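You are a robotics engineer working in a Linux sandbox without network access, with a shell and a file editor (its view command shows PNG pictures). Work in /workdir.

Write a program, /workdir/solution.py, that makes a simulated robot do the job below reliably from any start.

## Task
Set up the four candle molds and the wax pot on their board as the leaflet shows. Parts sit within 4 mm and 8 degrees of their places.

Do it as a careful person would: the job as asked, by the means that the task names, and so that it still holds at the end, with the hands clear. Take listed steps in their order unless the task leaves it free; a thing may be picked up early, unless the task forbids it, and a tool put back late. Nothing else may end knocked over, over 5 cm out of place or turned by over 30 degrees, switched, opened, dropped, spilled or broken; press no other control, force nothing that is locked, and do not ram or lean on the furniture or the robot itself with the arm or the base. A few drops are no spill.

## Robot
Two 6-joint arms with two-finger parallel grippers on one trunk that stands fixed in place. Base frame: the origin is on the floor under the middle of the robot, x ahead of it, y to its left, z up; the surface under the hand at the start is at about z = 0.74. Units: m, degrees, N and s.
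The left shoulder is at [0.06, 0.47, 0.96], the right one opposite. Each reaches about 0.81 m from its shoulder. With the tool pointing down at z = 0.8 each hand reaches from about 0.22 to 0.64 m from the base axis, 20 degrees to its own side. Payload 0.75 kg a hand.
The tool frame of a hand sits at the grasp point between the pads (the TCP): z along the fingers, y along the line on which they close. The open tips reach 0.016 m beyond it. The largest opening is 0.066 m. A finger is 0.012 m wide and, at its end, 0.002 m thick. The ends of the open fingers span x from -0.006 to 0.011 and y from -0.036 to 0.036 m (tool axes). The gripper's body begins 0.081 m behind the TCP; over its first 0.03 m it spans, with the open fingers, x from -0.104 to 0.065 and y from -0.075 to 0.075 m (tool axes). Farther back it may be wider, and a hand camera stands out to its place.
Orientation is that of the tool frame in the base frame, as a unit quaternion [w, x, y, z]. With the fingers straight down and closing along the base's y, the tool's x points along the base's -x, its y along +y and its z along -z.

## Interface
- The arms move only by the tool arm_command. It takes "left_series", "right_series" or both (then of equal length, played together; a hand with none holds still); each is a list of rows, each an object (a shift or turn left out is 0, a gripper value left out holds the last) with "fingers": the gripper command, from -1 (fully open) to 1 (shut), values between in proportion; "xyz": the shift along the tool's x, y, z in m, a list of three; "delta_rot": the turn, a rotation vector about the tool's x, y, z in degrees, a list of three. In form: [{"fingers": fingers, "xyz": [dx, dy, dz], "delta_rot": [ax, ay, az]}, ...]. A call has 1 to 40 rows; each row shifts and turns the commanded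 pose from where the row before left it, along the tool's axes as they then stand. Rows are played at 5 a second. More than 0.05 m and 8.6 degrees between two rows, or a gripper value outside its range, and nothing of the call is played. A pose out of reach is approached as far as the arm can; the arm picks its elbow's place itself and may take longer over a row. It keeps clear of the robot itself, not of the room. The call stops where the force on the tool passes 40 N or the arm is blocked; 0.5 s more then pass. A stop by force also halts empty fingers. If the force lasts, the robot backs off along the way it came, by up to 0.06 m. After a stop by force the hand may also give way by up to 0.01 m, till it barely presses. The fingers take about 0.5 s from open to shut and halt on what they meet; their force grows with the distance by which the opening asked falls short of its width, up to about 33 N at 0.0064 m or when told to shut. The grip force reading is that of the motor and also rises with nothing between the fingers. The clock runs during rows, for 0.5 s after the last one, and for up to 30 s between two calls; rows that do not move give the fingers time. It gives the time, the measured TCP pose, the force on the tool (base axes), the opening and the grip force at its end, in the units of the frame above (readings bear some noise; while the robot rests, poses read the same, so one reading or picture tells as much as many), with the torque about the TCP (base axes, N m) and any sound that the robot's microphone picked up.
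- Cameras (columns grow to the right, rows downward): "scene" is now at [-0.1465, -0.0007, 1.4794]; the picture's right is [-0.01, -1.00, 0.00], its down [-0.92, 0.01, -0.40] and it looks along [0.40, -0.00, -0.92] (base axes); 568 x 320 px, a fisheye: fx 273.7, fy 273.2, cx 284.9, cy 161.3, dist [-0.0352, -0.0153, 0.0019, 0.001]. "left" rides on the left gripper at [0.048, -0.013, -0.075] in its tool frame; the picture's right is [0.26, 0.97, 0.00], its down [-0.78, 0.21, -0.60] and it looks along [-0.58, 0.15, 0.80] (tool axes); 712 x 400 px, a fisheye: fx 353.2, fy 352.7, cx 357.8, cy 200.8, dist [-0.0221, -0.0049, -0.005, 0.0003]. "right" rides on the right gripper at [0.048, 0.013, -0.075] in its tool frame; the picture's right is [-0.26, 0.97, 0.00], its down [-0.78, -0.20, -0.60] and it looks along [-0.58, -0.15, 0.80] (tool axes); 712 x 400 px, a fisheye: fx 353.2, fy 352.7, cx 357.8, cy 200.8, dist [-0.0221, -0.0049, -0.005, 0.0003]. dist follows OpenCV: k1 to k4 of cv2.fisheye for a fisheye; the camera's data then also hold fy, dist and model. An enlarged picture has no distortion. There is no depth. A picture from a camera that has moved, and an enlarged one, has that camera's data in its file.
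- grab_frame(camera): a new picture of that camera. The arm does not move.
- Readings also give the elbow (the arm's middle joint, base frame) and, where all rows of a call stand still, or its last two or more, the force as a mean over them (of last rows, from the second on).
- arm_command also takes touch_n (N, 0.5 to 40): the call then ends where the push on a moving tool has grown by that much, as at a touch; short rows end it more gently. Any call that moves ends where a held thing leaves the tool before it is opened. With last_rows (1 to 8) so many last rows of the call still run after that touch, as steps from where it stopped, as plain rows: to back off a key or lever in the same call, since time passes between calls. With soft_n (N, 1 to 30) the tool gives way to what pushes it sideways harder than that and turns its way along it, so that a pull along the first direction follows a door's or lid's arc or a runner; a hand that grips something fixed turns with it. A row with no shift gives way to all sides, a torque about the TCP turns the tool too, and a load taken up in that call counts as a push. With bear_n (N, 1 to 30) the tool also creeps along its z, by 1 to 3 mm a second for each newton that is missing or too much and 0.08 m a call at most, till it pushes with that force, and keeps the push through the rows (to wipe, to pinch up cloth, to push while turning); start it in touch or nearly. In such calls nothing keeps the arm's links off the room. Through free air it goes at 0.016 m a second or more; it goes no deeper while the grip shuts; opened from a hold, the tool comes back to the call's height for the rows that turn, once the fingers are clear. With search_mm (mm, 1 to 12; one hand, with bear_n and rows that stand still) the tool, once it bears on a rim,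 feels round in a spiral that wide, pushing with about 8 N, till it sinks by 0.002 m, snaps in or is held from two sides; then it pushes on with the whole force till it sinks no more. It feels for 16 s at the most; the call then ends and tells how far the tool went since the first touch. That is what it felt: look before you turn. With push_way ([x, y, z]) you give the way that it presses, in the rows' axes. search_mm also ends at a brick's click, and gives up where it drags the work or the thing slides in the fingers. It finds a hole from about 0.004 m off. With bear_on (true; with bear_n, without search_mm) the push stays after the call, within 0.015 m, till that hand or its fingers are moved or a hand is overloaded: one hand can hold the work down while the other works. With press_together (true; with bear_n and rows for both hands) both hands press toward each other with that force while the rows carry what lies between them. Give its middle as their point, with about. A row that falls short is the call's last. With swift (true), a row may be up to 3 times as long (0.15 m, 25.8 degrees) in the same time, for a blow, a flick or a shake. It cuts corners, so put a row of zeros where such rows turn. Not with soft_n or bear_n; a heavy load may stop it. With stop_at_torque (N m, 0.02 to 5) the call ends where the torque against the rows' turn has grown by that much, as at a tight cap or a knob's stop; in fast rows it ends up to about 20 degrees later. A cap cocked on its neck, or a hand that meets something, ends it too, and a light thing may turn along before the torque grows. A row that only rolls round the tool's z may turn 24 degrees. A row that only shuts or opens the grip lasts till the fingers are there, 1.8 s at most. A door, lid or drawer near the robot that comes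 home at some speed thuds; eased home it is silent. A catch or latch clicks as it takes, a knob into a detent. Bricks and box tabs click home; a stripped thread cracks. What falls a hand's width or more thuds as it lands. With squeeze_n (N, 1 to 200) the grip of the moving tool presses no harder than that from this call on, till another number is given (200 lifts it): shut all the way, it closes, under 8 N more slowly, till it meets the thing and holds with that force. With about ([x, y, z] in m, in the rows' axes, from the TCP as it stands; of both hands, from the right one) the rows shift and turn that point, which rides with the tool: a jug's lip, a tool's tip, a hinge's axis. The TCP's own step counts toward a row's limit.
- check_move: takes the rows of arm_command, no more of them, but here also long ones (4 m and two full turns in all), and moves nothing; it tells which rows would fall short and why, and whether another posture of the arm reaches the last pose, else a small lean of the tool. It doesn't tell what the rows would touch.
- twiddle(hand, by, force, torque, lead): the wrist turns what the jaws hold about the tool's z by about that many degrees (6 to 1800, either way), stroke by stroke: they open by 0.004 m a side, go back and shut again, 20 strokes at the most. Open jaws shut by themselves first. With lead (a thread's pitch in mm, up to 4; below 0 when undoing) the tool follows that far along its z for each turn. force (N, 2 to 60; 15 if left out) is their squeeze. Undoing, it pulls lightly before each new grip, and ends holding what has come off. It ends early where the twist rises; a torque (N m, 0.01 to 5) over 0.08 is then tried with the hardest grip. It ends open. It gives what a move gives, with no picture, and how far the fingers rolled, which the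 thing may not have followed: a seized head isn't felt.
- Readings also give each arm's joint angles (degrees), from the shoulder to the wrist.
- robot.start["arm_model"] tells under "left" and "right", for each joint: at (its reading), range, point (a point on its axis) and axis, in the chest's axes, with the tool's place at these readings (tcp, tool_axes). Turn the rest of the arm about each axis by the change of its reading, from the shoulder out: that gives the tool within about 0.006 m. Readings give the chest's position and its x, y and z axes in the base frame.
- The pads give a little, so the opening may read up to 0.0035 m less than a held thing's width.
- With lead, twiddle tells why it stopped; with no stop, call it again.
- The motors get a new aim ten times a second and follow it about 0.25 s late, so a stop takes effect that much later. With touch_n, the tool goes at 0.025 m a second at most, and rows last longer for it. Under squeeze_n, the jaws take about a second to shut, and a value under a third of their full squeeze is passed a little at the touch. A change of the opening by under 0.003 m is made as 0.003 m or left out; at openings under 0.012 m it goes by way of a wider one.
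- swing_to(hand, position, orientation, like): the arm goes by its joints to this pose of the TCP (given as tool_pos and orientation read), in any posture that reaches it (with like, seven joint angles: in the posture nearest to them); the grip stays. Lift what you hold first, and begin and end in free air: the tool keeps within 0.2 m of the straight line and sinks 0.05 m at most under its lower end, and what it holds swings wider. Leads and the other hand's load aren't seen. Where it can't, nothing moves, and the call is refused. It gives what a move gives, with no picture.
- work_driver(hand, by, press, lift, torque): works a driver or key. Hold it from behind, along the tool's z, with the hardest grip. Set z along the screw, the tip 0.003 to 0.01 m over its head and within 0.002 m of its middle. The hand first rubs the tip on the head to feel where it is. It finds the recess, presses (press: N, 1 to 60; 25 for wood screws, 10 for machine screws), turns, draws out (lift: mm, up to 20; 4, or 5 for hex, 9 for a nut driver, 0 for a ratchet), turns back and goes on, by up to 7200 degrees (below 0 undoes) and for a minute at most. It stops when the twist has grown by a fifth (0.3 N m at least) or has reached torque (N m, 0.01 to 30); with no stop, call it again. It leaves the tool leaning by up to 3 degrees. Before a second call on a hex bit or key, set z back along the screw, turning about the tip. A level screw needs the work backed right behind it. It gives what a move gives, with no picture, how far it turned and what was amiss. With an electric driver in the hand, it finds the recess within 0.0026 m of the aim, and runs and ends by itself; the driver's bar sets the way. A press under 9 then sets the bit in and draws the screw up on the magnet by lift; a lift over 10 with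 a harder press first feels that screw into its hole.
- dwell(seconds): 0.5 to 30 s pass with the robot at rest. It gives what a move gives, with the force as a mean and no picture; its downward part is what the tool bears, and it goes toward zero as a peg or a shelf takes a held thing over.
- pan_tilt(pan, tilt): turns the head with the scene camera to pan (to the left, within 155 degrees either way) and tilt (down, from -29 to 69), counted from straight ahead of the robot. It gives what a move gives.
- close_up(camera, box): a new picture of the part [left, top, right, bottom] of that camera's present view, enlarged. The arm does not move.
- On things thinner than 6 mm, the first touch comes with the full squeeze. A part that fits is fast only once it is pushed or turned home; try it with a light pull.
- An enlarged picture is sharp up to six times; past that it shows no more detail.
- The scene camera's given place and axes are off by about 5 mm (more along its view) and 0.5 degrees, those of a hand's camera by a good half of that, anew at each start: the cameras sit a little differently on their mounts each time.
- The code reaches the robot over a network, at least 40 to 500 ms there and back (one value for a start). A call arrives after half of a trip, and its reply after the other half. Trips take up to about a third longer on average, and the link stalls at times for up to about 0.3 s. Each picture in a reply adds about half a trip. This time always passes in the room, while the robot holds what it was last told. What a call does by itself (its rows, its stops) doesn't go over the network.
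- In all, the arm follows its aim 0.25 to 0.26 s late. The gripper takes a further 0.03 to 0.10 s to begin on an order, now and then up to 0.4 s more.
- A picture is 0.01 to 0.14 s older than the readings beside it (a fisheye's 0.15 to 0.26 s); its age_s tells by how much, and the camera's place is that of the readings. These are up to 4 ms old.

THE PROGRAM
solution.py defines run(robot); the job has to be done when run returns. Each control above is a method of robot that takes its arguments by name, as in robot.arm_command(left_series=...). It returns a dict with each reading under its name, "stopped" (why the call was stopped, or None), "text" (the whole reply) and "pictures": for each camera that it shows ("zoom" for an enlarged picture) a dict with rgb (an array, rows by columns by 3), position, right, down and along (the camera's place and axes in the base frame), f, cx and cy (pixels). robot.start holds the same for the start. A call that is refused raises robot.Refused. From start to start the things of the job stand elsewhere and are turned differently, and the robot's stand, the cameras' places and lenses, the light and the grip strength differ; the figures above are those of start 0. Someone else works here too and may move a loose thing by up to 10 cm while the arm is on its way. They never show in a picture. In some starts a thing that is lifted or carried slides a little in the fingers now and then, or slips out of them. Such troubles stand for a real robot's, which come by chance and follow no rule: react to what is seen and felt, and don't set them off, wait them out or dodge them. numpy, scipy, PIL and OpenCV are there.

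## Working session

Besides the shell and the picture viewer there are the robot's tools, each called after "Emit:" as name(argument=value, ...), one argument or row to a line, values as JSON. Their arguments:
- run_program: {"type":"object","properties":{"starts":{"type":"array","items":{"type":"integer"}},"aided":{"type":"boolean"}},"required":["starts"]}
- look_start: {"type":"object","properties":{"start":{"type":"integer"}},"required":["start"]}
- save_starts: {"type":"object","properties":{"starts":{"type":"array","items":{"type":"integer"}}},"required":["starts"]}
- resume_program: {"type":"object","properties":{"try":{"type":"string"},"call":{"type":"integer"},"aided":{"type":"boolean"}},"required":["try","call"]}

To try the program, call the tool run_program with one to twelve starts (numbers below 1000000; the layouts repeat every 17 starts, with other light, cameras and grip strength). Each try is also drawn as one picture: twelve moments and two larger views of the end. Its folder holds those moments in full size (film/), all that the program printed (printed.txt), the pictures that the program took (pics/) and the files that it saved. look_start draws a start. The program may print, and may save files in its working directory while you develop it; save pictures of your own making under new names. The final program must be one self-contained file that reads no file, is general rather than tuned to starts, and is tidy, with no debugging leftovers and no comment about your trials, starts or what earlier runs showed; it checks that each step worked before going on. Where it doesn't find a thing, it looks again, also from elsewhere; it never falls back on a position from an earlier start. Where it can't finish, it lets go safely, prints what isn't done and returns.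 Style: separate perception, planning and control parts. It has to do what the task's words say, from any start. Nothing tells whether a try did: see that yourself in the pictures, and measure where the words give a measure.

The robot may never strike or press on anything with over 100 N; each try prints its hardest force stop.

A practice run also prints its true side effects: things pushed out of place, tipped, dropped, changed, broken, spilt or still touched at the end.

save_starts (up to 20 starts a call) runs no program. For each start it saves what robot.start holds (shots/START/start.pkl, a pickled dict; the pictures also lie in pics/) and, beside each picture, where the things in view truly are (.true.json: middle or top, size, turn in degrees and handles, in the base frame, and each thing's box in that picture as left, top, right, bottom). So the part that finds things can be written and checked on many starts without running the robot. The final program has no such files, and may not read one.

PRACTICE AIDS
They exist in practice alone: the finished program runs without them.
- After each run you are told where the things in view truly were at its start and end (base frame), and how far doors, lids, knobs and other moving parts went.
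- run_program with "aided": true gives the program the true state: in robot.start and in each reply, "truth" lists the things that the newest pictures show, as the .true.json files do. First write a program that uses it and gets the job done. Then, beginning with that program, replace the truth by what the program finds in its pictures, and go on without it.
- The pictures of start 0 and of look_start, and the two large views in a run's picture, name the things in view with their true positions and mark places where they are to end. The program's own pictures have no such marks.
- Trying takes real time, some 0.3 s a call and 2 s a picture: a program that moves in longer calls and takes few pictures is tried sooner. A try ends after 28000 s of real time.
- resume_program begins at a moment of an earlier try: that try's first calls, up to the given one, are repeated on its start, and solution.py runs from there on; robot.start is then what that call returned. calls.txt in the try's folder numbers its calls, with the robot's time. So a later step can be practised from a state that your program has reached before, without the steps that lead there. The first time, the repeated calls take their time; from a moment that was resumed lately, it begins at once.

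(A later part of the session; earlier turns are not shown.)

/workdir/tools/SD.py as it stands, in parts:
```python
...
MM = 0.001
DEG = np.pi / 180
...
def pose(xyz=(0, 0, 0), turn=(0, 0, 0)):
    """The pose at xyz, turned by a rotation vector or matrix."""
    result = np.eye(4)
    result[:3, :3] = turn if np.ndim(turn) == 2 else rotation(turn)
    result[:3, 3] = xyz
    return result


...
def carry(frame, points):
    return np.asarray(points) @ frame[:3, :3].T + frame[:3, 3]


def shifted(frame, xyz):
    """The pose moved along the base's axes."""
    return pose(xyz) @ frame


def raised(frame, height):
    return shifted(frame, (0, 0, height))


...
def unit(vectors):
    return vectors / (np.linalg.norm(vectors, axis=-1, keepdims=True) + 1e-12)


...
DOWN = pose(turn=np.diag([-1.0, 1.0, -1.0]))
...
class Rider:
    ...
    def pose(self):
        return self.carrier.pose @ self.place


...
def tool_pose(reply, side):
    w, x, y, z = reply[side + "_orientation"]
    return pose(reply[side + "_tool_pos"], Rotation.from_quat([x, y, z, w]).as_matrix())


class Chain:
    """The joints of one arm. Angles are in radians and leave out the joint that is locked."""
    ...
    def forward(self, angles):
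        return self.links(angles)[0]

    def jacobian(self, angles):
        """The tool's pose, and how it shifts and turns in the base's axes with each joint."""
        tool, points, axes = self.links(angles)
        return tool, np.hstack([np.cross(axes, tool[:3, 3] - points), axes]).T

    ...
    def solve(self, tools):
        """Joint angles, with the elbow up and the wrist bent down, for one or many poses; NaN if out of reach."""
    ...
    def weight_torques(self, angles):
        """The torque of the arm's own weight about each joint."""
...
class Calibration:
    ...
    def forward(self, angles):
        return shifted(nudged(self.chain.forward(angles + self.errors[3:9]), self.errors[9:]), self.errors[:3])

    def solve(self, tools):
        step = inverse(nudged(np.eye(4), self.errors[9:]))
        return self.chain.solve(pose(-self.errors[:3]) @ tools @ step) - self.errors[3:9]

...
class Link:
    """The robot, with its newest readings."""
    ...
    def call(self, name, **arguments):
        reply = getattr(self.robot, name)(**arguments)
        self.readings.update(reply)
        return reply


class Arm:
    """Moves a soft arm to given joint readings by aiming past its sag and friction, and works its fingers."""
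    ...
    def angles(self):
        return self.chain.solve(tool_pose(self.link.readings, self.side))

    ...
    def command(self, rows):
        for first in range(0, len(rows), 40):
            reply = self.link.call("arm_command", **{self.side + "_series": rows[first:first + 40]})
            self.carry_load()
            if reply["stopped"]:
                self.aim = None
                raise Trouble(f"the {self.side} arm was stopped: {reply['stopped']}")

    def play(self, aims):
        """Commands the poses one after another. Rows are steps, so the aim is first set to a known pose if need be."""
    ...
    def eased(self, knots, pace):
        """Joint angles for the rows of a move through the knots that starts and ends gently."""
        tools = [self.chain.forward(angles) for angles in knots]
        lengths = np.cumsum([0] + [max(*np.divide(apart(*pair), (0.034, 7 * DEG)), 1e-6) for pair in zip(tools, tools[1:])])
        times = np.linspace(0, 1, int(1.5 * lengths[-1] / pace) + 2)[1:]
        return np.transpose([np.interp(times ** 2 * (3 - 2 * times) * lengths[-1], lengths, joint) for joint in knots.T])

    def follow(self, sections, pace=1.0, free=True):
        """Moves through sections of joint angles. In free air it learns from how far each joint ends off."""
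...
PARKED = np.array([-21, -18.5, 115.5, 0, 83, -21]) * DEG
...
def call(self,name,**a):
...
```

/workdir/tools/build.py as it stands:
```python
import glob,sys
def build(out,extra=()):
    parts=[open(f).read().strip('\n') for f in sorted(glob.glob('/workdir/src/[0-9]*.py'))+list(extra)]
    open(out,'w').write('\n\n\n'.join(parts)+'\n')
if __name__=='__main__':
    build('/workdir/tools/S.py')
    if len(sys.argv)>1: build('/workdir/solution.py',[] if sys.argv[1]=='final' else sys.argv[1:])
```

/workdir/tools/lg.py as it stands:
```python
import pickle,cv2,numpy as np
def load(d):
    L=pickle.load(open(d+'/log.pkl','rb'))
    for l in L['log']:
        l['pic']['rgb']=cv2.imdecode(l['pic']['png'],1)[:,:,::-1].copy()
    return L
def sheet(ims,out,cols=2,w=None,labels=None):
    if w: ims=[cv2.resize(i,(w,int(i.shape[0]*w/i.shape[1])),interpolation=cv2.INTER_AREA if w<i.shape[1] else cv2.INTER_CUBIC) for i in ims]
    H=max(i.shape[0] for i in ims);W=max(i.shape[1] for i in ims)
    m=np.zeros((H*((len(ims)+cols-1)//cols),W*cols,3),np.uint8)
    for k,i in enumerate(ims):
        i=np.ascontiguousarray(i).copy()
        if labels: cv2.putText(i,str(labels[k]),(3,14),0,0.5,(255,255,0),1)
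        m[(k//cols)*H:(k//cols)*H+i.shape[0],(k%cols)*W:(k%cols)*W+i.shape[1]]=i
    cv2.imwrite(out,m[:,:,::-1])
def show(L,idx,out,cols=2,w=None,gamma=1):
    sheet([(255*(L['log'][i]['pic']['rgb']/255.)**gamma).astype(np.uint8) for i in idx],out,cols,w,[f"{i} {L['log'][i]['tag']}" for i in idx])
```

```bash
cd /workdir/tools; export OMP_NUM_THREADS=1 OPENBLAS_NUM_THREADS=1; cat > t24.py <<'E'
from ba import *
np.set_printoptions(precision=2)
def dump(run,tags,every=1):
    L=pickle.load(open('../runs/%s/log.pkl'%run,'rb'));c=Chain(L['start'],'left');q0=None
    for k,m in enumerate(L['moves']):
        if m['h']!='left':continue
        e=m['r'];q=c.solve(tool_pose(e,'left'));u=c.solve(m['path'][-1]);_,Jc=c.jacobian(q)
        tau=Jc.T@np.r_[e['left_wrist_force'],e['left_moment']]
        if q0 is None:q0=q
        j=[1,2,4]
        if m.get('tag') in tags and k%every==0: print(m['tag'],'u',((u-q0)/DEG)[j],'q',((q-q0)/DEG)[j],'u-q',((u-q)/DEG)[j],'tau',tau[j])
dump('011_start1',('rad',));dump('012_start1',('zero','0.2mm','1.5mm','buzz'),2)
E
python3 t24.py
```

```text
rad u [ 1.04 -1.66  0.28] q [ 0.98 -1.8   0.67] u-q [ 0.06  0.14 -0.39] tau [0.55 2.05 1.59]
rad u [ 1.3  -2.12  0.48] q [ 1.41 -2.79  1.22] u-q [-0.11  0.66 -0.74] tau [0.45 2.04 1.65]
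rad u [ 1.56 -2.59  0.69] q [ 1.45 -2.76  1.15] u-q [ 0.11  0.16 -0.46] tau [-0.    1.15  1.09]
rad u [ 1.82 -3.06  0.9 ] q [ 1.85 -3.23  1.13] u-q [-0.03  0.17 -0.23] tau [0.58 1.98 1.52]
rad u [ 2.08 -3.54  1.11] q [ 2.27 -4.03  1.51] u-q [-0.19  0.49 -0.4 ] tau [1.03 2.13 1.42]
rad u [ 2.35 -4.02  1.32] q [ 2.35 -4.28  1.68] u-q [ 0.01  0.26 -0.36] tau [1.05 2.3  1.58]
rad u [ 2.62 -4.51  1.54] q [ 2.66 -5.11  2.2 ] u-q [-0.04  0.6  -0.66] tau [1.24 2.15 1.33]
rad u [ 2.89 -5.    1.76] q [ 2.74 -5.25  2.26] u-q [ 0.16  0.25 -0.5 ] tau [0.48 1.85 1.47]
rad u [ 2.62 -4.51  1.54] q [ 2.76 -5.29  2.28] u-q [-0.14  0.78 -0.74] tau [-0.31  0.31  0.49]
rad u [ 2.35 -4.02  1.32] q [ 2.8  -5.07  2.17] u-q [-0.45  1.04 -0.85] tau [-1.22 -1.43 -0.67]
rad u [ 2.08 -3.54  1.11] q [ 2.85 -4.98  2.13] u-q [-0.76  1.43 -1.02] tau [-0.64 -1.23 -0.77]
rad u [ 1.82 -3.06  0.9 ] q [ 2.86 -4.7   2.01] u-q [-1.04  1.64 -1.11] tau [-1.28 -1.95 -1.14]
rad u [ 1.56 -2.59  0.69] q [ 2.78 -3.92  1.56] u-q [-1.22  1.33 -0.87] tau [-0.41 -1.63 -1.28]
rad u [ 1.3  -2.12  0.48] q [ 2.73 -3.13  1.13] u-q [-1.44  1.01 -0.65] tau [-0.82 -2.07 -1.45]
rad u [ 1.04 -1.66  0.28] q [ 2.74 -3.04  1.13] u-q [-1.7   1.37 -0.85] tau [-0.58 -2.03 -1.54]
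rad u [ 0.78 -1.2   0.07] q [ 2.63 -2.14  0.66] u-q [-1.85  0.94 -0.59] tau [-0.34 -2.45 -2.06]
rad u [ 0.53 -0.75 -0.13] q [ 2.31 -1.7   0.54] u-q [-1.78  0.95 -0.66] tau [-0.01 -2.08 -1.87]
rad u [ 0.28 -0.3  -0.32] q [ 2.29 -1.7   0.56] u-q [-2.01  1.4  -0.88] tau [-0.79 -2.41 -1.78]
rad u [ 0.03  0.15 -0.52] q [ 1.8  -0.77  0.02] u-q [-1.78  0.92 -0.54] tau [-0.3  -2.15 -1.76]
rad u [-0.22  0.59 -0.71] q [ 1.61 -0.31 -0.16] u-q [-1.83  0.89 -0.55] tau [-0.44 -2.35 -1.87]
rad u [-0.47  1.03 -0.91] q [ 1.42  0.01 -0.28] u-q [-1.89  1.02 -0.63] tau [-0.31 -2.17 -1.77]
rad u [-0.71  1.46 -1.1 ] q [ 1.15  0.34 -0.35] u-q [-1.87  1.12 -0.75] tau [-0.07 -2.14 -1.86]
rad u [-0.96  1.89 -1.28] q [ 0.96  0.7  -0.51] u-q [-1.91  1.2  -0.78] tau [-0.06 -2.23 -1.96]
rad u [-1.2   2.32 -1.47] q [ 0.69  1.14 -0.68] u-q [-1.89  1.18 -0.79] tau [ 0.08 -2.05 -1.82]
rad u [-0.96  1.89 -1.28] q [ 0.67  1.09 -0.62] u-q [-1.63  0.81 -0.67] tau [ 1.43  0.45 -0.34]
rad u [-0.71  1.46 -1.1 ] q [ 0.6   1.19 -0.75] u-q [-1.32  0.27 -0.35] tau [ 0.8   0.07 -0.42]
rad u [-0.47  1.03 -0.91] q [ 0.64  0.52 -0.43] u-q [-1.11  0.5  -0.47] tau [1.28 1.2  0.38]
rad u [-0.22  0.59 -0.71] q [ 0.52  0.66 -0.6 ] u-q [-0.74 -0.07 -0.11] tau [1.26 1.21 0.42]
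rad u [ 0.03  0.15 -0.52] q [ 0.46 -0.09 -0.15] u-q [-0.44  0.24 -0.37] tau [0.73 1.37 0.79]
rad u [ 0.28 -0.3  -0.32] q [ 0.52 -0.42 -0.03] u-q [-0.24  0.12 -0.29] tau [1.06 1.81 1.04]
rad u [ 0.53 -0.75 -0.13] q [ 0.61 -1.    0.29] u-q [-0.09  0.25 -0.42] tau [0.57 1.64 1.17]
rad u [ 0.78 -1.2   0.07] q [ 0.56 -0.93  0.17] u-q [ 0.22 -0.28 -0.1 ] tau [0.64 1.64 1.11]
zero u [-0.15 -1.27  0.27] q [ 0.16 -0.26  0.04] u-q [-0.3  -1.01  0.23] tau [0.78 1.96 1.35]
zero u [-0.15 -1.27  0.27] q [ 0.22 -0.4   0.11] u-q [-0.37 -0.87  0.16] tau [0.51 1.64 1.22]
zero u [-0.15 -1.27  0.27] q [ 0.26 -0.46  0.14] u-q [-0.4  -0.81  0.13] tau [0.62 1.54 1.1 ]
zero u [-0.15 -1.27  0.27] q [ 0.29 -0.51  0.15] u-q [-0.44 -0.76  0.12] tau [0.06 1.02 0.88]
0.2mm u [-0.14 -1.25  0.25] q [ 0.46 -0.71  0.19] u-q [-0.6  -0.54  0.07] tau [0.93 2.1  1.39]
0.2mm u [-0.14 -1.25  0.25] q [ 0.56 -0.89  0.36] u-q [-0.7  -0.37 -0.11] tau [0.4  0.81 0.58]
0.2mm u [-0.14 -1.25  0.25] q [ 0.51 -0.8   0.23] u-q [-0.65 -0.45  0.03] tau [0.35 0.7  0.49]
0.2mm u [-0.14 -1.25  0.25] q [ 0.54 -0.85  0.34] u-q [-0.68 -0.4  -0.09] tau [0.23 0.63 0.48]
0.2mm u [-0.14 -1.25  0.25] q [ 0.6  -0.95  0.47] u-q [-0.75 -0.31 -0.22] tau [-0.38 -0.21  0.03]
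0.2mm u [-0.14 -1.25  0.25] q [ 0.63 -0.95  0.45] u-q [-0.77 -0.31 -0.19] tau [-0.33 -0.09  0.1 ]
0.2mm u [-0.14 -1.25  0.25] q [ 0.58 -0.86  0.31] u-q [-0.72 -0.39 -0.06] tau [-0.39 -0.06  0.21]
1.5mm u [-0.12 -1.16  0.14] q [ 0.67 -0.97  0.43] u-q [-0.79 -0.19 -0.28] tau [-0.63 -0.36  0.07]
1.5mm u [-0.12 -1.16  0.14] q [ 0.67 -1.04  0.49] u-q [-0.8  -0.13 -0.34] tau [0.38 0.77 0.54]
1.5mm u [-0.12 -1.16  0.14] q [ 0.7  -1.06  0.49] u-q [-0.82 -0.1  -0.34] tau [-0.37 -0.    0.26]
1.5mm u [-0.12 -1.16  0.14] q [ 0.69 -0.98  0.42] u-q [-0.81 -0.18 -0.28] tau [-0.46 -0.21  0.09]
1.5mm u [-0.12 -1.16  0.14] q [ 0.73 -1.04  0.43] u-q [-0.85 -0.13 -0.29] tau [-0.12  0.11  0.23]
1.5mm u [-0.12 -1.16  0.14] q [ 0.75 -1.09  0.47] u-q [-0.87 -0.08 -0.32] tau [-0.35 -0.77 -0.47]
1.5mm u [-0.12 -1.16  0.14] q [ 0.75 -1.07  0.45] u-q [-0.87 -0.09 -0.31] tau [-0.32 -0.58 -0.28]
buzz u [-0.15 -1.27  0.27] q [ 0.86 -1.15  0.7 ] u-q [-1.   -0.12 -0.44] tau [-0.45 -0.27  0.01]
buzz u [-0.15 -1.27  0.27] q [ 0.89 -1.12  0.59] u-q [-1.03 -0.14 -0.32] tau [0.1  1.   0.87]
buzz u [-0.15 -1.27  0.27] q [ 1.04 -1.57  0.88] u-q [-1.18  0.3  -0.61] tau [-0.04  0.84  0.76]
buzz u [-0.15 -1.27  0.27] q [ 0.95 -1.16  0.62] u-q [-1.1  -0.11 -0.35] tau [0.43 1.18 0.88]
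```

```bash
cd /workdir/tools; export OMP_NUM_THREADS=1 OPENBLAS_NUM_THREADS=1; cat > t25.py <<'E'
from ba import *
np.set_printoptions(precision=2)
def dump(run,tags):
    L=pickle.load(open('../runs/%s/log.pkl'%run,'rb'));c=Chain(L['start'],'left');q0=None;o=[]
    for k,m in enumerate(L['moves']):
        if m['h']!='left':continue
        e=m['r'];q=c.solve(tool_pose(e,'left'));u=c.solve(m['path'][-1])
        if q0 is None:q0=q
        if m.get('tag') in tags: o.append(np.r_[((u-q0)/DEG)[5],((q-q0)/DEG),e['left_wrist_force']])
    return np.array(o)
for r in ('011_start1','011_start69'):
    print(r);print(dump(r,('spin',)).T)
print(dump('012_start1',('2deg',)).T)
print(dump('012_start1',('zero','tiny','dwell')).T[[2,3,5,7,8]])
E
python3 t25.py
```

```text
011_start1
[[-0.94 -1.54 -2.14 -2.74 -3.34 -2.74 -2.14 -1.54 -0.94 -0.34  0.26  0.86  1.46  2.06  2.66  2.06  1.46  0.86  0.26 -0.34]
 [-0.    0.   -0.   -0.    0.01  0.01  0.01  0.03  0.04  0.04  0.04  0.03  0.03  0.03  0.03  0.02  0.02  0.06  0.07  0.05]
 [ 0.42  0.43  0.46  0.46  0.48  0.47  0.51  0.52  0.84  0.87  0.87  0.89  0.91  0.93  0.93  0.92  0.92  0.98  1.    0.97]
 [-0.76 -0.79 -0.81 -0.82 -0.83 -0.83 -0.89 -1.02 -1.4  -1.46 -1.46 -1.5  -1.54 -1.56 -1.55 -1.51 -1.51 -1.6  -1.63 -1.58]
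 [ 0.06  0.06  0.06  0.06  0.06  0.06  0.06  0.03  0.03  0.03  0.03  0.03  0.03  0.03  0.03  0.03  0.03 -0.06 -0.06  0.  ]
 [ 0.03  0.04  0.04  0.04  0.04  0.04  0.07 -0.07  0.4   0.43  0.43  0.45  0.46  0.47  0.45  0.43  0.43  0.52  0.54  0.61]
 [-0.7  -0.92 -1.84 -2.41 -3.09 -2.75 -2.4  -1.92 -1.11 -0.65  0.04  0.49  1.4   1.64  2.44  2.31  1.86  1.1   0.42  0.05]
 [-6.6  -2.4  -1.5  -2.5  -2.   -6.5  -6.9  -6.   -5.7  -2.6  -5.4  -3.7  -3.5  -3.8  -1.1  -0.2  -0.4  -3.4  -3.3  -4.3 ]
 [ 4.2   1.7   1.3   1.7   1.9   2.1   4.9   4.7   4.8   2.2   3.6   2.    2.6   3.1   0.9   0.1   0.5   2.7   2.8   3.3 ]
 [-1.4   0.3   0.6   0.6   0.2  -2.   -1.4  -1.7  -1.3   0.3  -1.    0.8   0.1  -0.5   1.   -0.3   0.5  -0.7  -0.6  -0.5 ]]
011_start69
[[-0.73 -1.33 -1.93 -2.53 -3.13 -2.53 -1.93 -1.33 -0.73 -0.13  0.47  1.07  1.67  2.27  2.87  2.27  1.67  1.07  0.47 -0.13]
 [-0.04 -0.01  0.02  0.   -0.01 -0.01 -0.01  0.02  0.02  0.01 -0.01 -0.01  0.03  0.03  0.02  0.02 -0.01 -0.01  0.    0.01]
 [ 0.79  0.99  0.95  0.97  1.02  0.99  0.99  1.05  1.05  1.02  0.96  0.96  1.    1.    0.98  0.99  1.07  1.07  1.05  1.06]
 [-0.15 -0.15  0.18  0.18  0.33  0.42  0.42  0.34  0.35  0.43  0.54  0.56  0.51  0.51  0.53  0.54  0.4   0.4   0.43  0.44]
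 [ 0.1   0.06 -0.01  0.05  0.05  0.05  0.05 -0.04 -0.03 -0.03  0.07  0.08 -0.01 -0.01 -0.   -0.01  0.06  0.05  0.05  0.04]
 [-0.3  -0.33 -0.72 -0.64 -0.84 -0.9  -0.9  -0.82 -0.83 -0.88 -0.99 -1.01 -0.93 -0.93 -0.95 -0.96 -0.8  -0.8  -0.82 -0.83]
 [-0.39 -0.94 -2.05 -2.41 -2.88 -2.43 -2.2  -1.7  -0.78 -0.44  0.44  0.78  1.52  1.97  2.65  2.42  2.05  1.48  0.68  0.23]
 [-0.4   0.8   0.5  -3.3   3.    0.3   0.3   0.3   0.3  -0.3  -0.4   0.5  -1.4  -0.8  -0.7  -1.   -0.8  -0.8  -1.1  -0.1 ]
 [ 0.4  -1.    0.1   2.7  -2.4   0.1  -0.2  -0.1  -0.6  -0.5  -0.1   0.5   0.7   0.6   0.3  -0.5   1.1   1.1   0.8   0.5 ]
 [ 2.2   1.    0.7   0.3   1.1   1.3   0.3   0.4   1.1   0.1  -0.3  -0.2   0.1  -0.7   0.3   0.2   0.1   0.3   0.4  -0.3 ]]
[[ 0.82 -1.18  0.82 -1.18  0.82 -1.18  0.82 -1.18  0.82 -1.18  0.82 -1.18  0.82 -1.18]
 [ 0.02  0.02  0.04  0.04  0.05  0.04  0.06  0.06  0.04  0.04  0.04  0.04  0.07  0.04]
 [ 0.76  0.71  0.78  0.75  0.77  0.69  0.74  0.61  0.84  0.7   0.84  0.73  0.82  0.79]
 [-1.1  -0.72 -0.81 -0.76 -0.8  -0.67 -0.81 -0.8  -1.48 -1.23 -1.48 -1.29 -1.46 -1.39]
 [ 0.2   0.21 -0.05  0.24  0.01  0.19 -0.05  0.06  0.11  0.12  0.11  0.12  0.04  0.12]
 [ 0.62  0.13  0.34  0.39  0.44  0.27  0.38  0.29  0.99  0.72  0.99  0.75  0.89  0.8 ]
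 [ 0.68 -1.15  0.73 -1.25  0.62 -0.78  0.64 -0.75  0.49 -0.78  0.71 -0.66  0.64 -0.78]
 [-5.4   3.3   1.5  -4.5  -2.5  -3.   -4.9  -5.6  -6.2  -1.9  -6.3  -6.9  -6.1  -1.1 ]
 [ 2.8  -3.   -1.3   2.6   0.3   2.9   3.8   4.1   4.8   1.3   4.6   4.3   3.2   0.3 ]
 [-1.    0.2   0.6  -0.7  -0.3  -1.1  -0.9  -1.6  -1.5   1.   -0.6   0.1  -0.5   0.7 ]]
[[ 0.16  0.19  0.22  0.22  0.26  0.27  0.29  0.31  0.33  0.34  0.34  0.34  0.38  0.38  0.38  0.4   0.4   0.4   0.4   0.4   0.45  0.45  1.02  1.07  1.03  1.06]
 [-0.26 -0.32 -0.4  -0.4  -0.46 -0.47 -0.51 -0.54 -0.57 -0.59 -0.59 -0.57 -0.64 -0.62 -0.62 -0.64 -0.64 -0.62 -0.61 -0.61 -0.64 -0.64 -1.3  -1.4  -1.26 -1.26]
 [ 0.04  0.07  0.11  0.11  0.14  0.13  0.15  0.16  0.18  0.18  0.18  0.17  0.2   0.18  0.18  0.17  0.17  0.16  0.14  0.14  0.12  0.12  0.7   0.74  0.65  0.68]
 [-6.2  -6.   -5.1  -4.8  -4.4  -3.8  -4.1  -4.3  -3.   -3.1  -3.5  -2.9  -1.8  -2.3  -1.8  -2.7  -2.3  -3.3  -2.1  -1.4  -1.3  -1.5  -2.7  -2.5   2.    1.  ]
 [ 3.8   3.1   3.9   3.3   3.5   2.6   2.3   2.7   2.9   2.1   2.7   1.7   3.    2.3   1.5   1.9   1.3   0.8   2.5   1.6   2.3   1.    1.3   1.7  -1.3  -0.5 ]]
```

```bash
cd /workdir/tools; export OMP_NUM_THREADS=1 OPENBLAS_NUM_THREADS=1; cat > t26.py <<'E'
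from ba import *
np.set_printoptions(precision=1)
rad=np.array([0.826,-0.563,0]);tan=np.array([0.563,0.826,0])
for r,name in (('011_start1','plain'),('011_start18','soft'),('011_start35','touch'),('011_start52','swift'),('011_start69','swing'),('011_start86','8rows')):
    L=pickle.load(open('../runs/%s/log.pkl'%r,'rb'));print(name)
    for tag in ('spin','down','B'):
        M=[m for m in L['moves'] if m.get('tag')==tag]
        if not M: continue
        E=np.array([tool_pose(m['r'],'left')[:3,3]-m['path'][-1][:3,3] for m in M])*1e3;F=np.array([m['r']['left_wrist_force'] for m in M])
        print('  ',tag,'r',(E@rad)[:20]);
        if tag=='spin': print('       F',(F@rad)[:20])
E
python3 t26.py
```

```text
plain
   spin r [-1.4 -1.4 -1.3 -1.3 -1.2 -1.2 -1.1 -0.1 -0.4 -0.2 -0.2 -0.2 -0.1 -0.  -0.  -0.1 -0.1 -0.1 -0.  -0.5]
       F [-7.8 -2.9 -2.  -3.  -2.7 -6.6 -8.5 -7.6 -7.4 -3.4 -6.5 -4.2 -4.4 -4.9 -1.4 -0.2 -0.6 -4.3 -4.3 -5.4]
   down r [-0.2  0.1  0.6  0.6  1.5  2.3  1.7  1.8  2.1  2.1  1.8  1.7  0.8  1.2  1.4  1.9  1.5  1.6  1.6  2.1]
   B r [-0.3 -0.3  0.  -0.5]
soft
   spin r [-0.7 -0.4 -0.4 -0.3 -0.2 -0.2  0.   0.2  0.2 -0.1  0.   0.1  1.1  0.9  0.9  0.9  0.7  0.7  0.5  0.6]
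       F [-2.6 -6.5 -6.7 -6.  -5.6 -5.2 -4.3 -5.6 -6.5 -5.5 -4.7 -4.9 -0.4  0.  -0.9  0.6  0.   0.  -0.9 -0.5]
   down r [-0.4 -0.   0.4  1.1  1.7  0.9  1.   1.8  1.2  1.2  1.7  1.   1.6  1.7  1.   1.6  1.2  1.3  1.6  1. ]
   B r [0.2 0.5 0.7 0.5]
touch
   spin r [-1.4 -1.1 -0.9 -0.6 -0.5 -0.2  0.6  0.7  0.6  0.4  0.3  0.4 -0.4 -0.4 -0.4 -0.4 -0.4 -0.4 -0.4 -0.4]
       F [-3.9 -2.8 -7.6 -7.8 -7.4 -3.4  0.3  3.3 -1.9 -2.8 -2.4  3.7 -4.  -0.4  0.5 -1.7  0.6 -0.4 -0.4  0.6]
   down r [0.4 0.5 1.2 1.6 1.6 1.6 1.3 1.1 1.1 1.8 1.8 1.7 1.6 1.3 1.1 0.8 0.8 0.5 0.6 1.1]
   B r [ 0.  -0.8  0.3  1.4]
swift
   spin r [-1.  -0.3  0.2 -0.3  0.4  0.4 -0.5  0.6 -0.6  0.3  0.2  0.9  0.5 -1.5 -1.1 -1.1 -1.  -1.  -0.3 -0.2]
       F [-1.9  0.8  2.3 -8.1  0.4  3.2 -7.8  2.6 -7.   3.6 -1.4  2.9  4.4 -6.5 -6.8 -2.2 -1.5 -1.   2.5  1.2]
   down r [-1.  -0.9 -0.1  0.6  0.6  1.3  1.   0.6  0.9  0.9  0.6  1.1  1.7  1.4  1.9  1.3  1.   1.6  1.1  1. ]
   B r [-0.8 -0.9 -1.  -1. ]
swing
   spin r [-1.3 -1.4 -1.4 -1.7 -1.6 -1.8 -1.8 -1.8 -1.8 -1.9 -1.9 -1.9 -2.  -2.  -2.1 -2.1 -2.1 -2.1 -2.2 -2.2]
       F [-0.6  1.2  0.4 -4.2  3.8  0.2  0.4  0.3  0.6  0.  -0.3  0.1 -1.6 -1.  -0.7 -0.5 -1.3 -1.3 -1.4 -0.4]
   down r [-3.4 -3.2 -1.9 -1.6 -1.3 -2.2 -1.8 -1.3 -1.4 -2.  -1.5 -0.7 -1.5 -1.6 -1.4 -1.9 -1.3 -2.  -1.4 -1.6]
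   B r [-2.2 -2.1 -2.5 -1.8]
8rows
   spin r [-1.9 -0.6  0.2  0.1 -0.1  0.2  0.   0.3  0.2  0.1 -0.1  0.6  0.6 -0.4  0.6  0.6  0.4 -0.2  0.1 -1.3]
       F [-5.8 -7.8 -4.  -1.3 -4.6 -0.  -7.5 -4.2 -3.2 -0.9 -3.2  4.1 -2.  -6.3  3.3 -2.4  3.4  5.1  3.9 -4.7]
   down r [0.2 0.5 0.9 1.2 1.5 0.9 0.9 1.1 0.3 0.9 1.  1.4 0.7 1.4 1.2 1.5 1.5 2.  1.6 0.9]
   B r [-1.   0.5  0.6  1. ]
```

```bash
cd /workdir/tools; cat > exp8.py <<'E'
import pickle
def run(robot):
    link=Link(robot);arm=Arm(link,'left');o=Arm(link,'right');log=[]
    o.follow([np.linspace(o.angles(),PARKED,30)[1:]])
    T=shifted(DOWN,(0.5,0.17,0.92));q=arm.chain.solve(T)
    arm.follow([np.linspace(arm.angles(),q,30)[1:]])
    rad=np.array([0.826,-0.563,0]);tan=np.array([0.563,0.826,0])
    def rec(tag,v=0):
        e=link.readings;log.append((tag,v,arm.chain.solve(arm.aim),arm.angles(),np.array(e['left_wrist_force']),np.array(e['left_moment']),e['t'],arm.aim.copy(),tool_pose(e,'left')))
    def still(): arm.command([{},{},{}])
    try:
        A=arm.aim.copy()
        arm.play([shifted(A,(rad+(0,0,1))*MM*a*(-1)**k) for k,a in enumerate(np.linspace(8,0,17)) for _ in range(2)]);still();rec('c')
        for s in np.r_[np.arange(1,16),np.arange(14,-16,-1),np.arange(-14,1)]:
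            arm.play([shifted(A,rad*s*0.1*MM)]*4);rec('r0.1',s*0.1)
        for s in np.r_[np.arange(1,11),np.arange(9,-11,-1),np.arange(-9,1)]:
            arm.play([shifted(A,rad*(s-1+k/5)*0.1*MM) if 0 else shifted(arm.aim,rad*(np.sign(s*0.1*MM-(arm.aim[:3,3]-A[:3,3])@rad))*0.02*MM*k) for k in range(1,6)]);still();rec('r0.02',s*0.1)
        for s in range(20):
            arm.play([A@pose(turn=(0,0,(s%2)*DEG))]*4);rec('spin',s%2)
        for s in range(20):
            arm.play([shifted(A,tan*(s%2)*MM)]*4);rec('tan',s%2)
        for s in range(10):
            link.call('dwell',seconds=1);rec('dwell')
    finally: pickle.dump(log,open('log.pkl','wb'))
E
python3 build.py exp8.py
```

```text
(no output)
```

Emit:
run_program(
  starts=[17],
)

```text
start 17: the program ran to its end; ended at 285 s after 196 calls; force stops 0; side effects: none; picture: runs/015_start17/film.png
truly, at the start (base frame, m): mold board middle [0.508, 0.045, 0.757], turned -84.0 degrees; floor seal middle [0.369, 0.117, 0.748], turned -171.0 degrees; side panel middle [0.502, 0.432, 0.794], turned 2.0 degrees; side panel middle [0.503, 0.39, 0.794], turned 2.0 degrees; side panel middle [0.504, 0.348, 0.794], turned 2.0 degrees; side panel middle [0.506, 0.306, 0.794], turned 2.0 degrees; clamp collar middle [0.291, 0.22, 0.752], turned -100.0 degrees; long bridge middle [0.449, 0.535, 0.749], turned -179.0 degrees; long wick pin middle [0.291, 0.44, 0.801], turned -110.0 degrees; votive mold middle [0.384, -0.288, 0.765], turned 55.0 degrees; short wick pin middle [0.364, -0.109, 0.78], turned -2.0 degrees; wick bar middle [0.318, -0.229, 0.749], turned -96.0 degrees; votive mold middle [0.528, -0.323, 0.765], turned -150.0 degrees; short wick pin middle [0.289, -0.152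, 0.78], turned -134.0 degrees; wick bar middle [0.425, -0.409, 0.749], turned -49.0 degrees; votive mold middle [0.489, -0.219, 0.765], turned 165.0 degrees
truly, at the end (base frame, m): mold board middle [0.508, 0.045, 0.757], turned -84.0 degrees; floor seal middle [0.369, 0.117, 0.748], turned -171.0 degrees; side panel middle [0.502, 0.432, 0.794], turned 2.0 degrees; side panel middle [0.503, 0.39, 0.794], turned 2.0 degrees; side panel middle [0.504, 0.348, 0.794], turned 2.0 degrees; side panel middle [0.506, 0.306, 0.794], turned 2.0 degrees; clamp collar middle [0.291, 0.22, 0.752], turned -100.0 degrees; long bridge middle [0.449, 0.535, 0.749], turned -179.0 degrees; long wick pin middle [0.291, 0.44, 0.801], turned -110.0 degrees; votive mold middle [0.384, -0.288, 0.765], turned 55.0 degrees; short wick pin middle [0.364, -0.109, 0.78], turned -2.0 degrees; wick bar middle [0.318, -0.229, 0.749], turned -96.0 degrees; votive mold middle [0.528, -0.323, 0.765], turned -150.0 degrees; short wick pin middle [0.289, -0.152, 0.78], turned -134.0 degrees; wick bar middle [0.425, -0.409, 0.749], turned -49.0 degrees; votive mold middle [0.489, -0.219, 0.765], turned 165.0 degrees
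```

```bash
cd /workdir/tools; cat > t27.py <<'E'
from ba import *
np.set_printoptions(precision=1,linewidth=250)
L=pickle.load(open('../runs/015_start17/log.pkl','rb'));rad=np.array([0.826,-0.563,0]);tan=np.array([0.563,0.826,0])
q0=L[0][3];P0=L[0][8][:3,3];print((L[0][2]-q0)/DEG*10,L[0][4])
for tag in ('r0.1','r0.02','spin','tan','dwell'):
    M=[m for m in L if m[0]==tag];print(tag)
    print(' v ',np.array([m[1] for m in M]));print(' Fr',np.array([m[4]@rad for m in M]));print(' r ',np.array([(m[8][:3,3]-P0)@rad*1e3 for m in M]))
    if tag in('spin','tan','dwell'):print(' Ft',np.array([m[4]@tan for m in M]));print(' q3',np.array([(m[3]-q0)[2]/DEG*10 for m in M]))
E
python3 t27.py
```

```text
[  0.6 -12.9  -6.8   1.2  -0.5  -1.2] [ 1.3 -0.5  0.1]
r0.1
 v  [ 0.1  0.2  0.3  0.4  0.5  0.6  0.7  0.8  0.9  1.   1.1  1.2  1.3  1.4  1.5  1.4  1.3  1.2  1.1  1.   0.9  0.8  0.7  0.6  0.5  0.4  0.3  0.2  0.1  0.  -0.1 -0.2 -0.3 -0.4 -0.5 -0.6 -0.7 -0.8 -0.9 -1.  -1.1 -1.2 -1.3 -1.4 -1.5 -1.4 -1.3 -1.2 -1.1
 -1.  -0.9 -0.8 -0.7 -0.6 -0.5 -0.4 -0.3 -0.2 -0.1  0. ]
 Fr [ 0.3  0.5 -2.4 -1.7 -1.5 -1.4 -1.1 -3.7 -1.5 -2.9 -2.1 -5.7 -2.3 -2.1 -5.7 -3.9 -4.9 -5.1 -0.8  0.5 -0.2 -0.4  0.2  2.7  2.1  1.5  0.7  1.7  1.5  5.7  3.7  2.4  2.   5.3  5.2  5.2  5.   4.3  6.   5.3  5.3  4.5  6.2  6.   6.4  5.5  4.4  5.6  4.7
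  5.5  3.2  3.3  0.1  0.9 -0.3 -0.2 -2.4 -1.8 -2.2 -3. ]
 r  [ 0.1 -0.1  0.   0.1  0.4  0.5  0.5  1.2  1.2  1.3  1.4  1.6  1.6  1.8  1.9  2.1  2.2  2.3  2.4  2.4  2.4  2.4  2.4  2.3  2.3  2.3  2.2  2.2  2.2  1.5  1.4  1.2  1.2  0.6  0.5  0.5  0.4  0.4  0.2  0.1  0.   0.  -0.1 -0.2 -0.2 -0.3 -0.4 -0.5 -0.6
 -0.6 -0.6 -0.7 -0.6 -0.6 -0.5 -0.5 -0.4 -0.3 -0.3 -0.2]
r0.02
 v  [ 0.1  0.2  0.3  0.4  0.5  0.6  0.7  0.8  0.9  1.   0.9  0.8  0.7  0.6  0.5  0.4  0.3  0.2  0.1  0.  -0.1 -0.2 -0.3 -0.4 -0.5 -0.6 -0.7 -0.8 -0.9 -1.  -0.9 -0.8 -0.7 -0.6 -0.5 -0.4 -0.3 -0.2 -0.1  0. ]
 Fr [-1.9 -2.1 -2.  -1.   0.1 -0.9 -0.6 -0.2  0.2 -0.4 -0.5 -0.3 -0.1 -0.8 -0.5 -0.4  0.  -0.4 -0.1 -0.6 -1.7 -0.6 -0.1  0.1  0.2 -0.5 -0.5 -0.4 -0.3  0.3  0.2  0.5 -0.8  0.6 -0.2 -0.5 -0.2  0.3  0.4 -0.2]
 r  [0.  0.1 0.1 0.3 0.3 0.3 0.4 0.6 0.6 0.6 0.7 0.7 0.7 0.7 0.7 0.7 0.7 0.7 0.7 0.6 0.6 0.6 0.6 0.6 0.6 0.6 0.6 0.6 0.6 0.6 0.6 0.6 0.6 0.6 0.6 0.6 0.6 0.6 0.6 0.6]
spin
 v  [0 1 0 1 0 1 0 1 0 1 0 1 0 1 0 1 0 1 0 1]
 Fr [-0.1 -3.6 -6.6 -1.1  1.6  2.1  1.9 -3.7  1.9 -5.6  3.2  0.   0.2  2.5  1.9  0.  -0.2  5.5  2.9 -3.4]
 r  [ 0.6  0.8  0.1  0.7  0.8  0.7  0.8  0.6  0.8 -0.2  0.5  0.5  0.6  1.   0.5  0.5  0.6  2.1  1.9  1. ]
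 Ft [-0.3 -0.6  0.7  0.2  0.5  0.2 -0.  -0.3 -0.1  0.2 -0.1 -0.4  0.4 -0.1 -0.8  0.6  0.1  0.6 -0.5 -0. ]
 q3 [ 0.7 -0.6 -3.6 -0.9 -0.1 -0.3 -0.  -1.2 -1.6  1.3  0.5  2.   2.1  3.7  3.1  1.9  0.6 -2.3 -1.4  0.2]
tan
 v  [0 1 0 1 0 1 0 1 0 1 0 1 0 1 0 1 0 1 0 1]
 Fr [-4.5 -0.4 -3.8 -2.9 -2.2 -2.7 -2.7 -3.4 -5.6 -2.7 -1.2 -4.2 -1.  -4.4 -0.8 -4.3 -3.7 -3.3  0.1  0.5]
 r  [0.3 0.3 0.3 0.4 0.4 0.5 0.5 0.6 0.7 0.8 0.8 0.8 0.8 0.9 1.  1.  1.1 1.1 1.1 1.1]
 Ft [ 0.3  0.1  0.3 -0.8 -0.  -0.1 -0.1 -0.6  0.4 -0.4  0.7  0.5  0.5 -0.6  0.5  1.  -0.2 -0.2 -0.4  1.3]
 q3 [-1.8 -1.8 -2.2 -2.7 -2.9 -3.3 -3.4 -4.  -3.5 -3.5 -1.9 -2.  -2.4 -2.6 -3.  -3.  -3.4 -3.8 -3.4 -3.2]
dwell
 v  [0 0 0 0 0 0 0 0 0 0]
 Fr [ 0.7  0.2 -0.8  0.3 -0.9  1.1 -4.1 -3.4 -3.2 -3.1]
 r  [1.1 0.9 0.9 0.9 0.9 0.9 0.9 1.  1.1 1.2]
 Ft [-0.6  0.5  0.2  0.3  0.7 -0.8 -0.6  0.6  0.2 -0.6]
 q3 [-3.1 -5.  -4.9 -4.7 -4.6 -4.6 -4.7 -5.3 -5.8 -6.2]
```

```bash
cd /workdir/tools; cat > exp9.py <<'E'
import pickle,os
def run(robot):
    st=int(os.getcwd().split('start')[-1])
    link=Link(robot);arm=Arm(link,'left');o=Arm(link,'right');log=[];c=arm.chain
    o.follow([np.linspace(o.angles(),PARKED,30)[1:]])
    T0=shifted(DOWN,{17:(0.5,0.17,0.93),34:(0.42,0.25,0.95),51:(0.55,0.12,0.93)}[st])
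    arm.follow([np.linspace(arm.angles(),c.solve(T0),30)[1:]])
    rng=np.random.default_rng(1);foot=(0,0,0.1)
    S=dict(bias=np.zeros(6),head=np.zeros(6))
    def move(T,al,rec,beta,dith,hold):
        q0=arm.angles();q1=c.solve(T);g=c.weight_torques(q1);band=arm.FRICTION+arm.LOADED_FRICTION*abs(g)
        path=arm.eased(np.array([q0,q1]),0.3)
        h=np.where(abs(q1-q0)>arm.SLIGHTEST,np.sign(q1-q0),0 if rec else S['head']);S['head']=h
        base=lambda q:q-arm.SOFTNESS*g+S['bias']
        us=[base(q)+al*h*band for q in path]
        if dith: us+=[base(q1)+h*band*a for a in dith]
        us+=[base(q1)+al*h*band]*(hold if not dith else 0)
        if rec: us+=[base(q1)]
        arm.play([c.forward(u) for u in us])
        S['bias']=S['bias']+beta*np.clip(q1-arm.angles(),-0.5*DEG,0.5*DEG)
        return carry(c.forward(arm.angles()),foot)-carry(T,foot),h,arm.angles()-q1
    C={'A':(1,1,0,0,2),'B':(1,0,0.5,0,2),'C':(0,0,1.0,0,4),'D':(1,1,0.5,(-1,-1,.85,.85,-.7,-.7,.5,.5,-.3,-.3),0),'E':(0.6,1,0.5,0,4),'F':(0.6,0,0.7,0,4)}
    try:
        for k,p in C.items():
            S['bias']=np.zeros(6)
            for trial in range(7):
                T=shifted(T0,np.r_[rng.uniform(-10,10,2),0]*MM);E=[]
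                move(shifted(T,np.r_[rng.uniform(-1.5,1.5,2),11]*MM),*p)
                for i in range(4): E.append(move(T,*p))
                for i in range(1,4): E.append(move(raised(T,-3*i*MM),*p))
                log.append((k,E))
    finally: pickle.dump((log,T0),open('log.pkl','wb'))
E
python3 build.py exp9.py
```

```text
(no output)
```

Emit:
run_program(
  starts=[17,34,51],
)

```text
start 17: the program ran to its end; ended at 636 s after 340 calls; force stops 0; side effects: none; picture: runs/016_start17/film.png
truly, at the start (base frame, m): mold board middle [0.508, 0.045, 0.757], turned -84.0 degrees; floor seal middle [0.369, 0.117, 0.748], turned -171.0 degrees; side panel middle [0.502, 0.432, 0.794], turned 2.0 degrees; side panel middle [0.503, 0.39, 0.794], turned 2.0 degrees; side panel middle [0.504, 0.348, 0.794], turned 2.0 degrees; side panel middle [0.506, 0.306, 0.794], turned 2.0 degrees; clamp collar middle [0.291, 0.22, 0.752], turned -100.0 degrees; long bridge middle [0.449, 0.535, 0.749], turned -179.0 degrees; long wick pin middle [0.291, 0.44, 0.801], turned -110.0 degrees; votive mold middle [0.384, -0.288, 0.765], turned 55.0 degrees; short wick pin middle [0.364, -0.109, 0.78], turned -2.0 degrees; wick bar middle [0.318, -0.229, 0.749], turned -96.0 degrees; votive mold middle [0.528, -0.323, 0.765], turned -150.0 degrees; short wick pin middle [0.289, -0.152, 0.78], turned -134.0 degrees; wick bar middle [0.425, -0.409, 0.749], turned -49.0 degrees; votive mold middle [0.489, -0.219, 0.765], turned 165.0 degrees
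truly, at the end (base frame, m): mold board middle [0.508, 0.045, 0.757], turned -84.0 degrees; floor seal middle [0.369, 0.117, 0.748], turned -171.0 degrees; side panel middle [0.502, 0.432, 0.794], turned 2.0 degrees; side panel middle [0.503, 0.39, 0.794], turned 2.0 degrees; side panel middle [0.504, 0.348, 0.794], turned 2.0 degrees; side panel middle [0.506, 0.306, 0.794], turned 2.0 degrees; clamp collar middle [0.291, 0.22, 0.752], turned -100.0 degrees; long bridge middle [0.449, 0.535, 0.749], turned -179.0 degrees; long wick pin middle [0.291, 0.44, 0.801], turned -110.0 degrees; votive mold middle [0.384, -0.288, 0.765], turned 55.0 degrees; short wick pin middle [0.364, -0.109, 0.78], turned -2.0 degrees; wick bar middle [0.318, -0.229, 0.749], turned -96.0 degrees; votive mold middle [0.528, -0.323, 0.765], turned -150.0 degrees; short wick pin middle [0.289, -0.152, 0.78], turned -134.0 degrees; wick bar middle [0.425, -0.409, 0.749], turned -49.0 degrees; votive mold middle [0.489, -0.219, 0.765], turned 165.0 degrees

start 34: the program ran to its end; ended at 743 s after 340 calls; force stops 0; side effects: none; picture: runs/016_start34/film.png
truly, at the start (base frame, m): mold board middle [0.508, 0.045, 0.757], turned -84.0 degrees; floor seal middle [0.369, 0.117, 0.748], turned -171.0 degrees; side panel middle [0.502, 0.432, 0.794], turned 2.0 degrees; side panel middle [0.503, 0.39, 0.794], turned 2.0 degrees; side panel middle [0.504, 0.348, 0.794], turned 2.0 degrees; side panel middle [0.506, 0.306, 0.794], turned 2.0 degrees; clamp collar middle [0.291, 0.22, 0.752], turned -100.0 degrees; long bridge middle [0.449, 0.535, 0.749], turned -179.0 degrees; long wick pin middle [0.291, 0.44, 0.801], turned -110.0 degrees; votive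 mold middle [0.384, -0.288, 0.765], turned 55.0 degrees; short wick pin middle [0.364, -0.109, 0.78], turned -2.0 degrees; wick bar middle [0.318, -0.229, 0.749], turned -96.0 degrees; votive mold middle [0.528, -0.323, 0.765], turned -150.0 degrees; short wick pin middle [0.289, -0.152, 0.78], turned -134.0 degrees; wick bar middle [0.425, -0.409, 0.749], turned -49.0 degrees; votive mold middle [0.489, -0.219, 0.765], turned 165.0 degrees
truly, at the end (base frame, m): mold board middle [0.508, 0.045, 0.757], turned -84.0 degrees; floor seal middle [0.369, 0.117, 0.748], turned -171.0 degrees; side panel middle [0.502, 0.432, 0.794], turned 2.0 degrees; side panel middle [0.503, 0.39, 0.794], turned 2.0 degrees; side panel middle [0.504, 0.348, 0.794], turned 2.0 degrees; side panel middle [0.506, 0.306, 0.794], turned 2.0 degrees; clamp collar middle [0.291, 0.22, 0.752], turned -100.0 degrees; long bridge middle [0.449, 0.535, 0.749], turned -179.0 degrees; long wick pin middle [0.291, 0.44, 0.801], turned -110.0 degrees; votive mold middle [0.384, -0.288, 0.765], turned 55.0 degrees; short wick pin middle [0.364, -0.109, 0.78], turned -2.0 degrees; wick bar middle [0.318, -0.229, 0.749], turned -96.0 degrees; votive mold middle [0.528, -0.323, 0.765], turned -150.0 degrees; short wick pin middle [0.289, -0.152, 0.78], turned -134.0 degrees; wick bar middle [0.425, -0.409, 0.749], turned -49.0 degrees; votive mold middle [0.489, -0.219, 0.765], turned 165.0 degrees

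start 51: the program crashed; ended at 7 s after 2 calls; force stops 0; side effects: none; picture: runs/016_start51/film.png
truly, at the start (base frame, m): mold board middle [0.508, 0.045, 0.757], turned -84.0 degrees; floor seal middle [0.369, 0.117, 0.748], turned -171.0 degrees; side panel middle [0.502, 0.432, 0.794], turned 2.0 degrees; side panel middle [0.503, 0.39, 0.794], turned 2.0 degrees; side panel middle [0.504, 0.348, 0.794], turned 2.0 degrees; side panel middle [0.506, 0.306, 0.794], turned 2.0 degrees; clamp collar middle [0.291, 0.22, 0.752], turned -100.0 degrees; long bridge middle [0.449, 0.535, 0.749], turned -179.0 degrees; long wick pin middle [0.291, 0.44, 0.801], turned -110.0 degrees; votive mold middle [0.384, -0.289, 0.765], turned 55.0 degrees; short wick pin middle [0.364, -0.109, 0.78], turned -2.0 degrees; wick bar middle [0.318, -0.229, 0.749], turned -96.0 degrees; votive mold middle [0.528, -0.323, 0.765], turned -150.0 degrees; short wick pin middle [0.289, -0.152, 0.78], turned -134.0 degrees; wick bar middle [0.425, -0.409, 0.749], turned -49.0 degrees; votive mold middle [0.489, -0.219, 0.765], turned 165.0 degrees
truly, at the end (base frame, m): mold board middle [0.508, 0.045, 0.757], turned -84.0 degrees; floor seal middle [0.369, 0.117, 0.748], turned -171.0 degrees; side panel middle [0.502, 0.432, 0.794], turned 2.0 degrees; side panel middle [0.503, 0.39, 0.794], turned 2.0 degrees; side panel middle [0.504, 0.348, 0.794], turned 2.0 degrees; side panel middle [0.506, 0.306, 0.794], turned 2.0 degrees; clamp collar middle [0.291, 0.22, 0.752], turned -100.0 degrees; long bridge middle [0.449, 0.535, 0.749], turned -179.0 degrees; long wick pin middle [0.291, 0.44, 0.801], turned -110.0 degrees; votive mold middle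 [0.384, -0.289, 0.765], turned 55.0 degrees; short wick pin middle [0.364, -0.109, 0.78], turned -2.0 degrees; wick bar middle [0.318, -0.229, 0.749], turned -96.0 degrees; votive mold middle [0.528, -0.323, 0.765], turned -150.0 degrees; short wick pin middle [0.289, -0.152, 0.78], turned -134.0 degrees; wick bar middle [0.425, -0.409, 0.749], turned -49.0 degrees; votive mold middle [0.489, -0.219, 0.765], turned 165.0 degrees
  r = _umath_linalg.det(a, signature=signature)
Traceback (most recent call last):
  File "solution.py", line 1715, in run
    arm.follow([np.linspace(arm.angles(),c.solve(T0),30)[1:]])
    ~~~~~~~~~~^^^^^^^^^^^^^^^^^^^^^^^^^^^^^^^^^^^^^^^^^^^^^^^^
  File "solution.py", line 1508, in follow
    path.extend(self.eased(np.vstack([path[-1], section]), pace))
                ~~~~~~~~~~^^^^^^^^^^^^^^^^^^^^^^^^^^^^^^^^^^^^^^
  File "solution.py", line 1499, in eased
    lengths = np.cumsum([0] + [max(*np.divide(apart(*pair), (0.034, 7 * DEG)), 1e-6) for pair in zip(tools, tools[1:])])
                                              ~~~~~^^^^^^^
  File "solution.py", line 73, in apart
    step = step_between(first, second)
  File "solution.py", line 68, in step_between
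    return np.concatenate([change[:3, 3], Rotation.from_matrix(change[:3, :3]).as_rotvec()])
                                          ~~~~~~~~~~~~~~~~~~~~^^^^^^^^^^^^^^^^
  File "scipy/spatial/transform/_rotation.pyx", line 1159, in scipy.spatial.transform._rotation.Rotation.from_matrix
numpy.linalg.LinAlgError: SVD did not converge
```

```bash
cd /workdir/tools; cat > t28.py <<'E'
from ba import *
import sys,glob
np.set_printoptions(precision=2,linewidth=250)
A={}
for d in sorted(glob.glob('../runs/%s_*'%sys.argv[1])):
    log,T0=pickle.load(open(d+'/log.pkl','rb'));rad=unit(T0[:3,3]*(1,1,0)-(0.06,0.47,0));tan=np.cross((0,0,1),rad)
    for k in dict.fromkeys(l[0] for l in log):
        E=np.array([[m[0] for m in l[1]] for l in log if l[0]==k][1:])*1e3@np.array([rad,tan,(0,0,1)]).T
        A.setdefault(k,[]).append(E)
for k,E in A.items():
    R=np.sqrt((np.vstack(E)**2).mean(0));print(k,'rad',R[:,0],'tan',R[:,1],'z',R[:,2])
E
python3 t28.py 016
```

```text
Traceback (most recent call last):
  File "/workdir/tools/t28.py", line 6, in <module>
    log,T0=pickle.load(open(d+'/log.pkl','rb'));rad=unit(T0[:3,3]*(1,1,0)-(0.06,0.47,0));tan=np.cross((0,0,1),rad)
                       ~~~~^^^^^^^^^^^^^^^^^^^
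FileNotFoundError: [Errno 2] No such file or directory: '../runs/016_start51/log.pkl'
```

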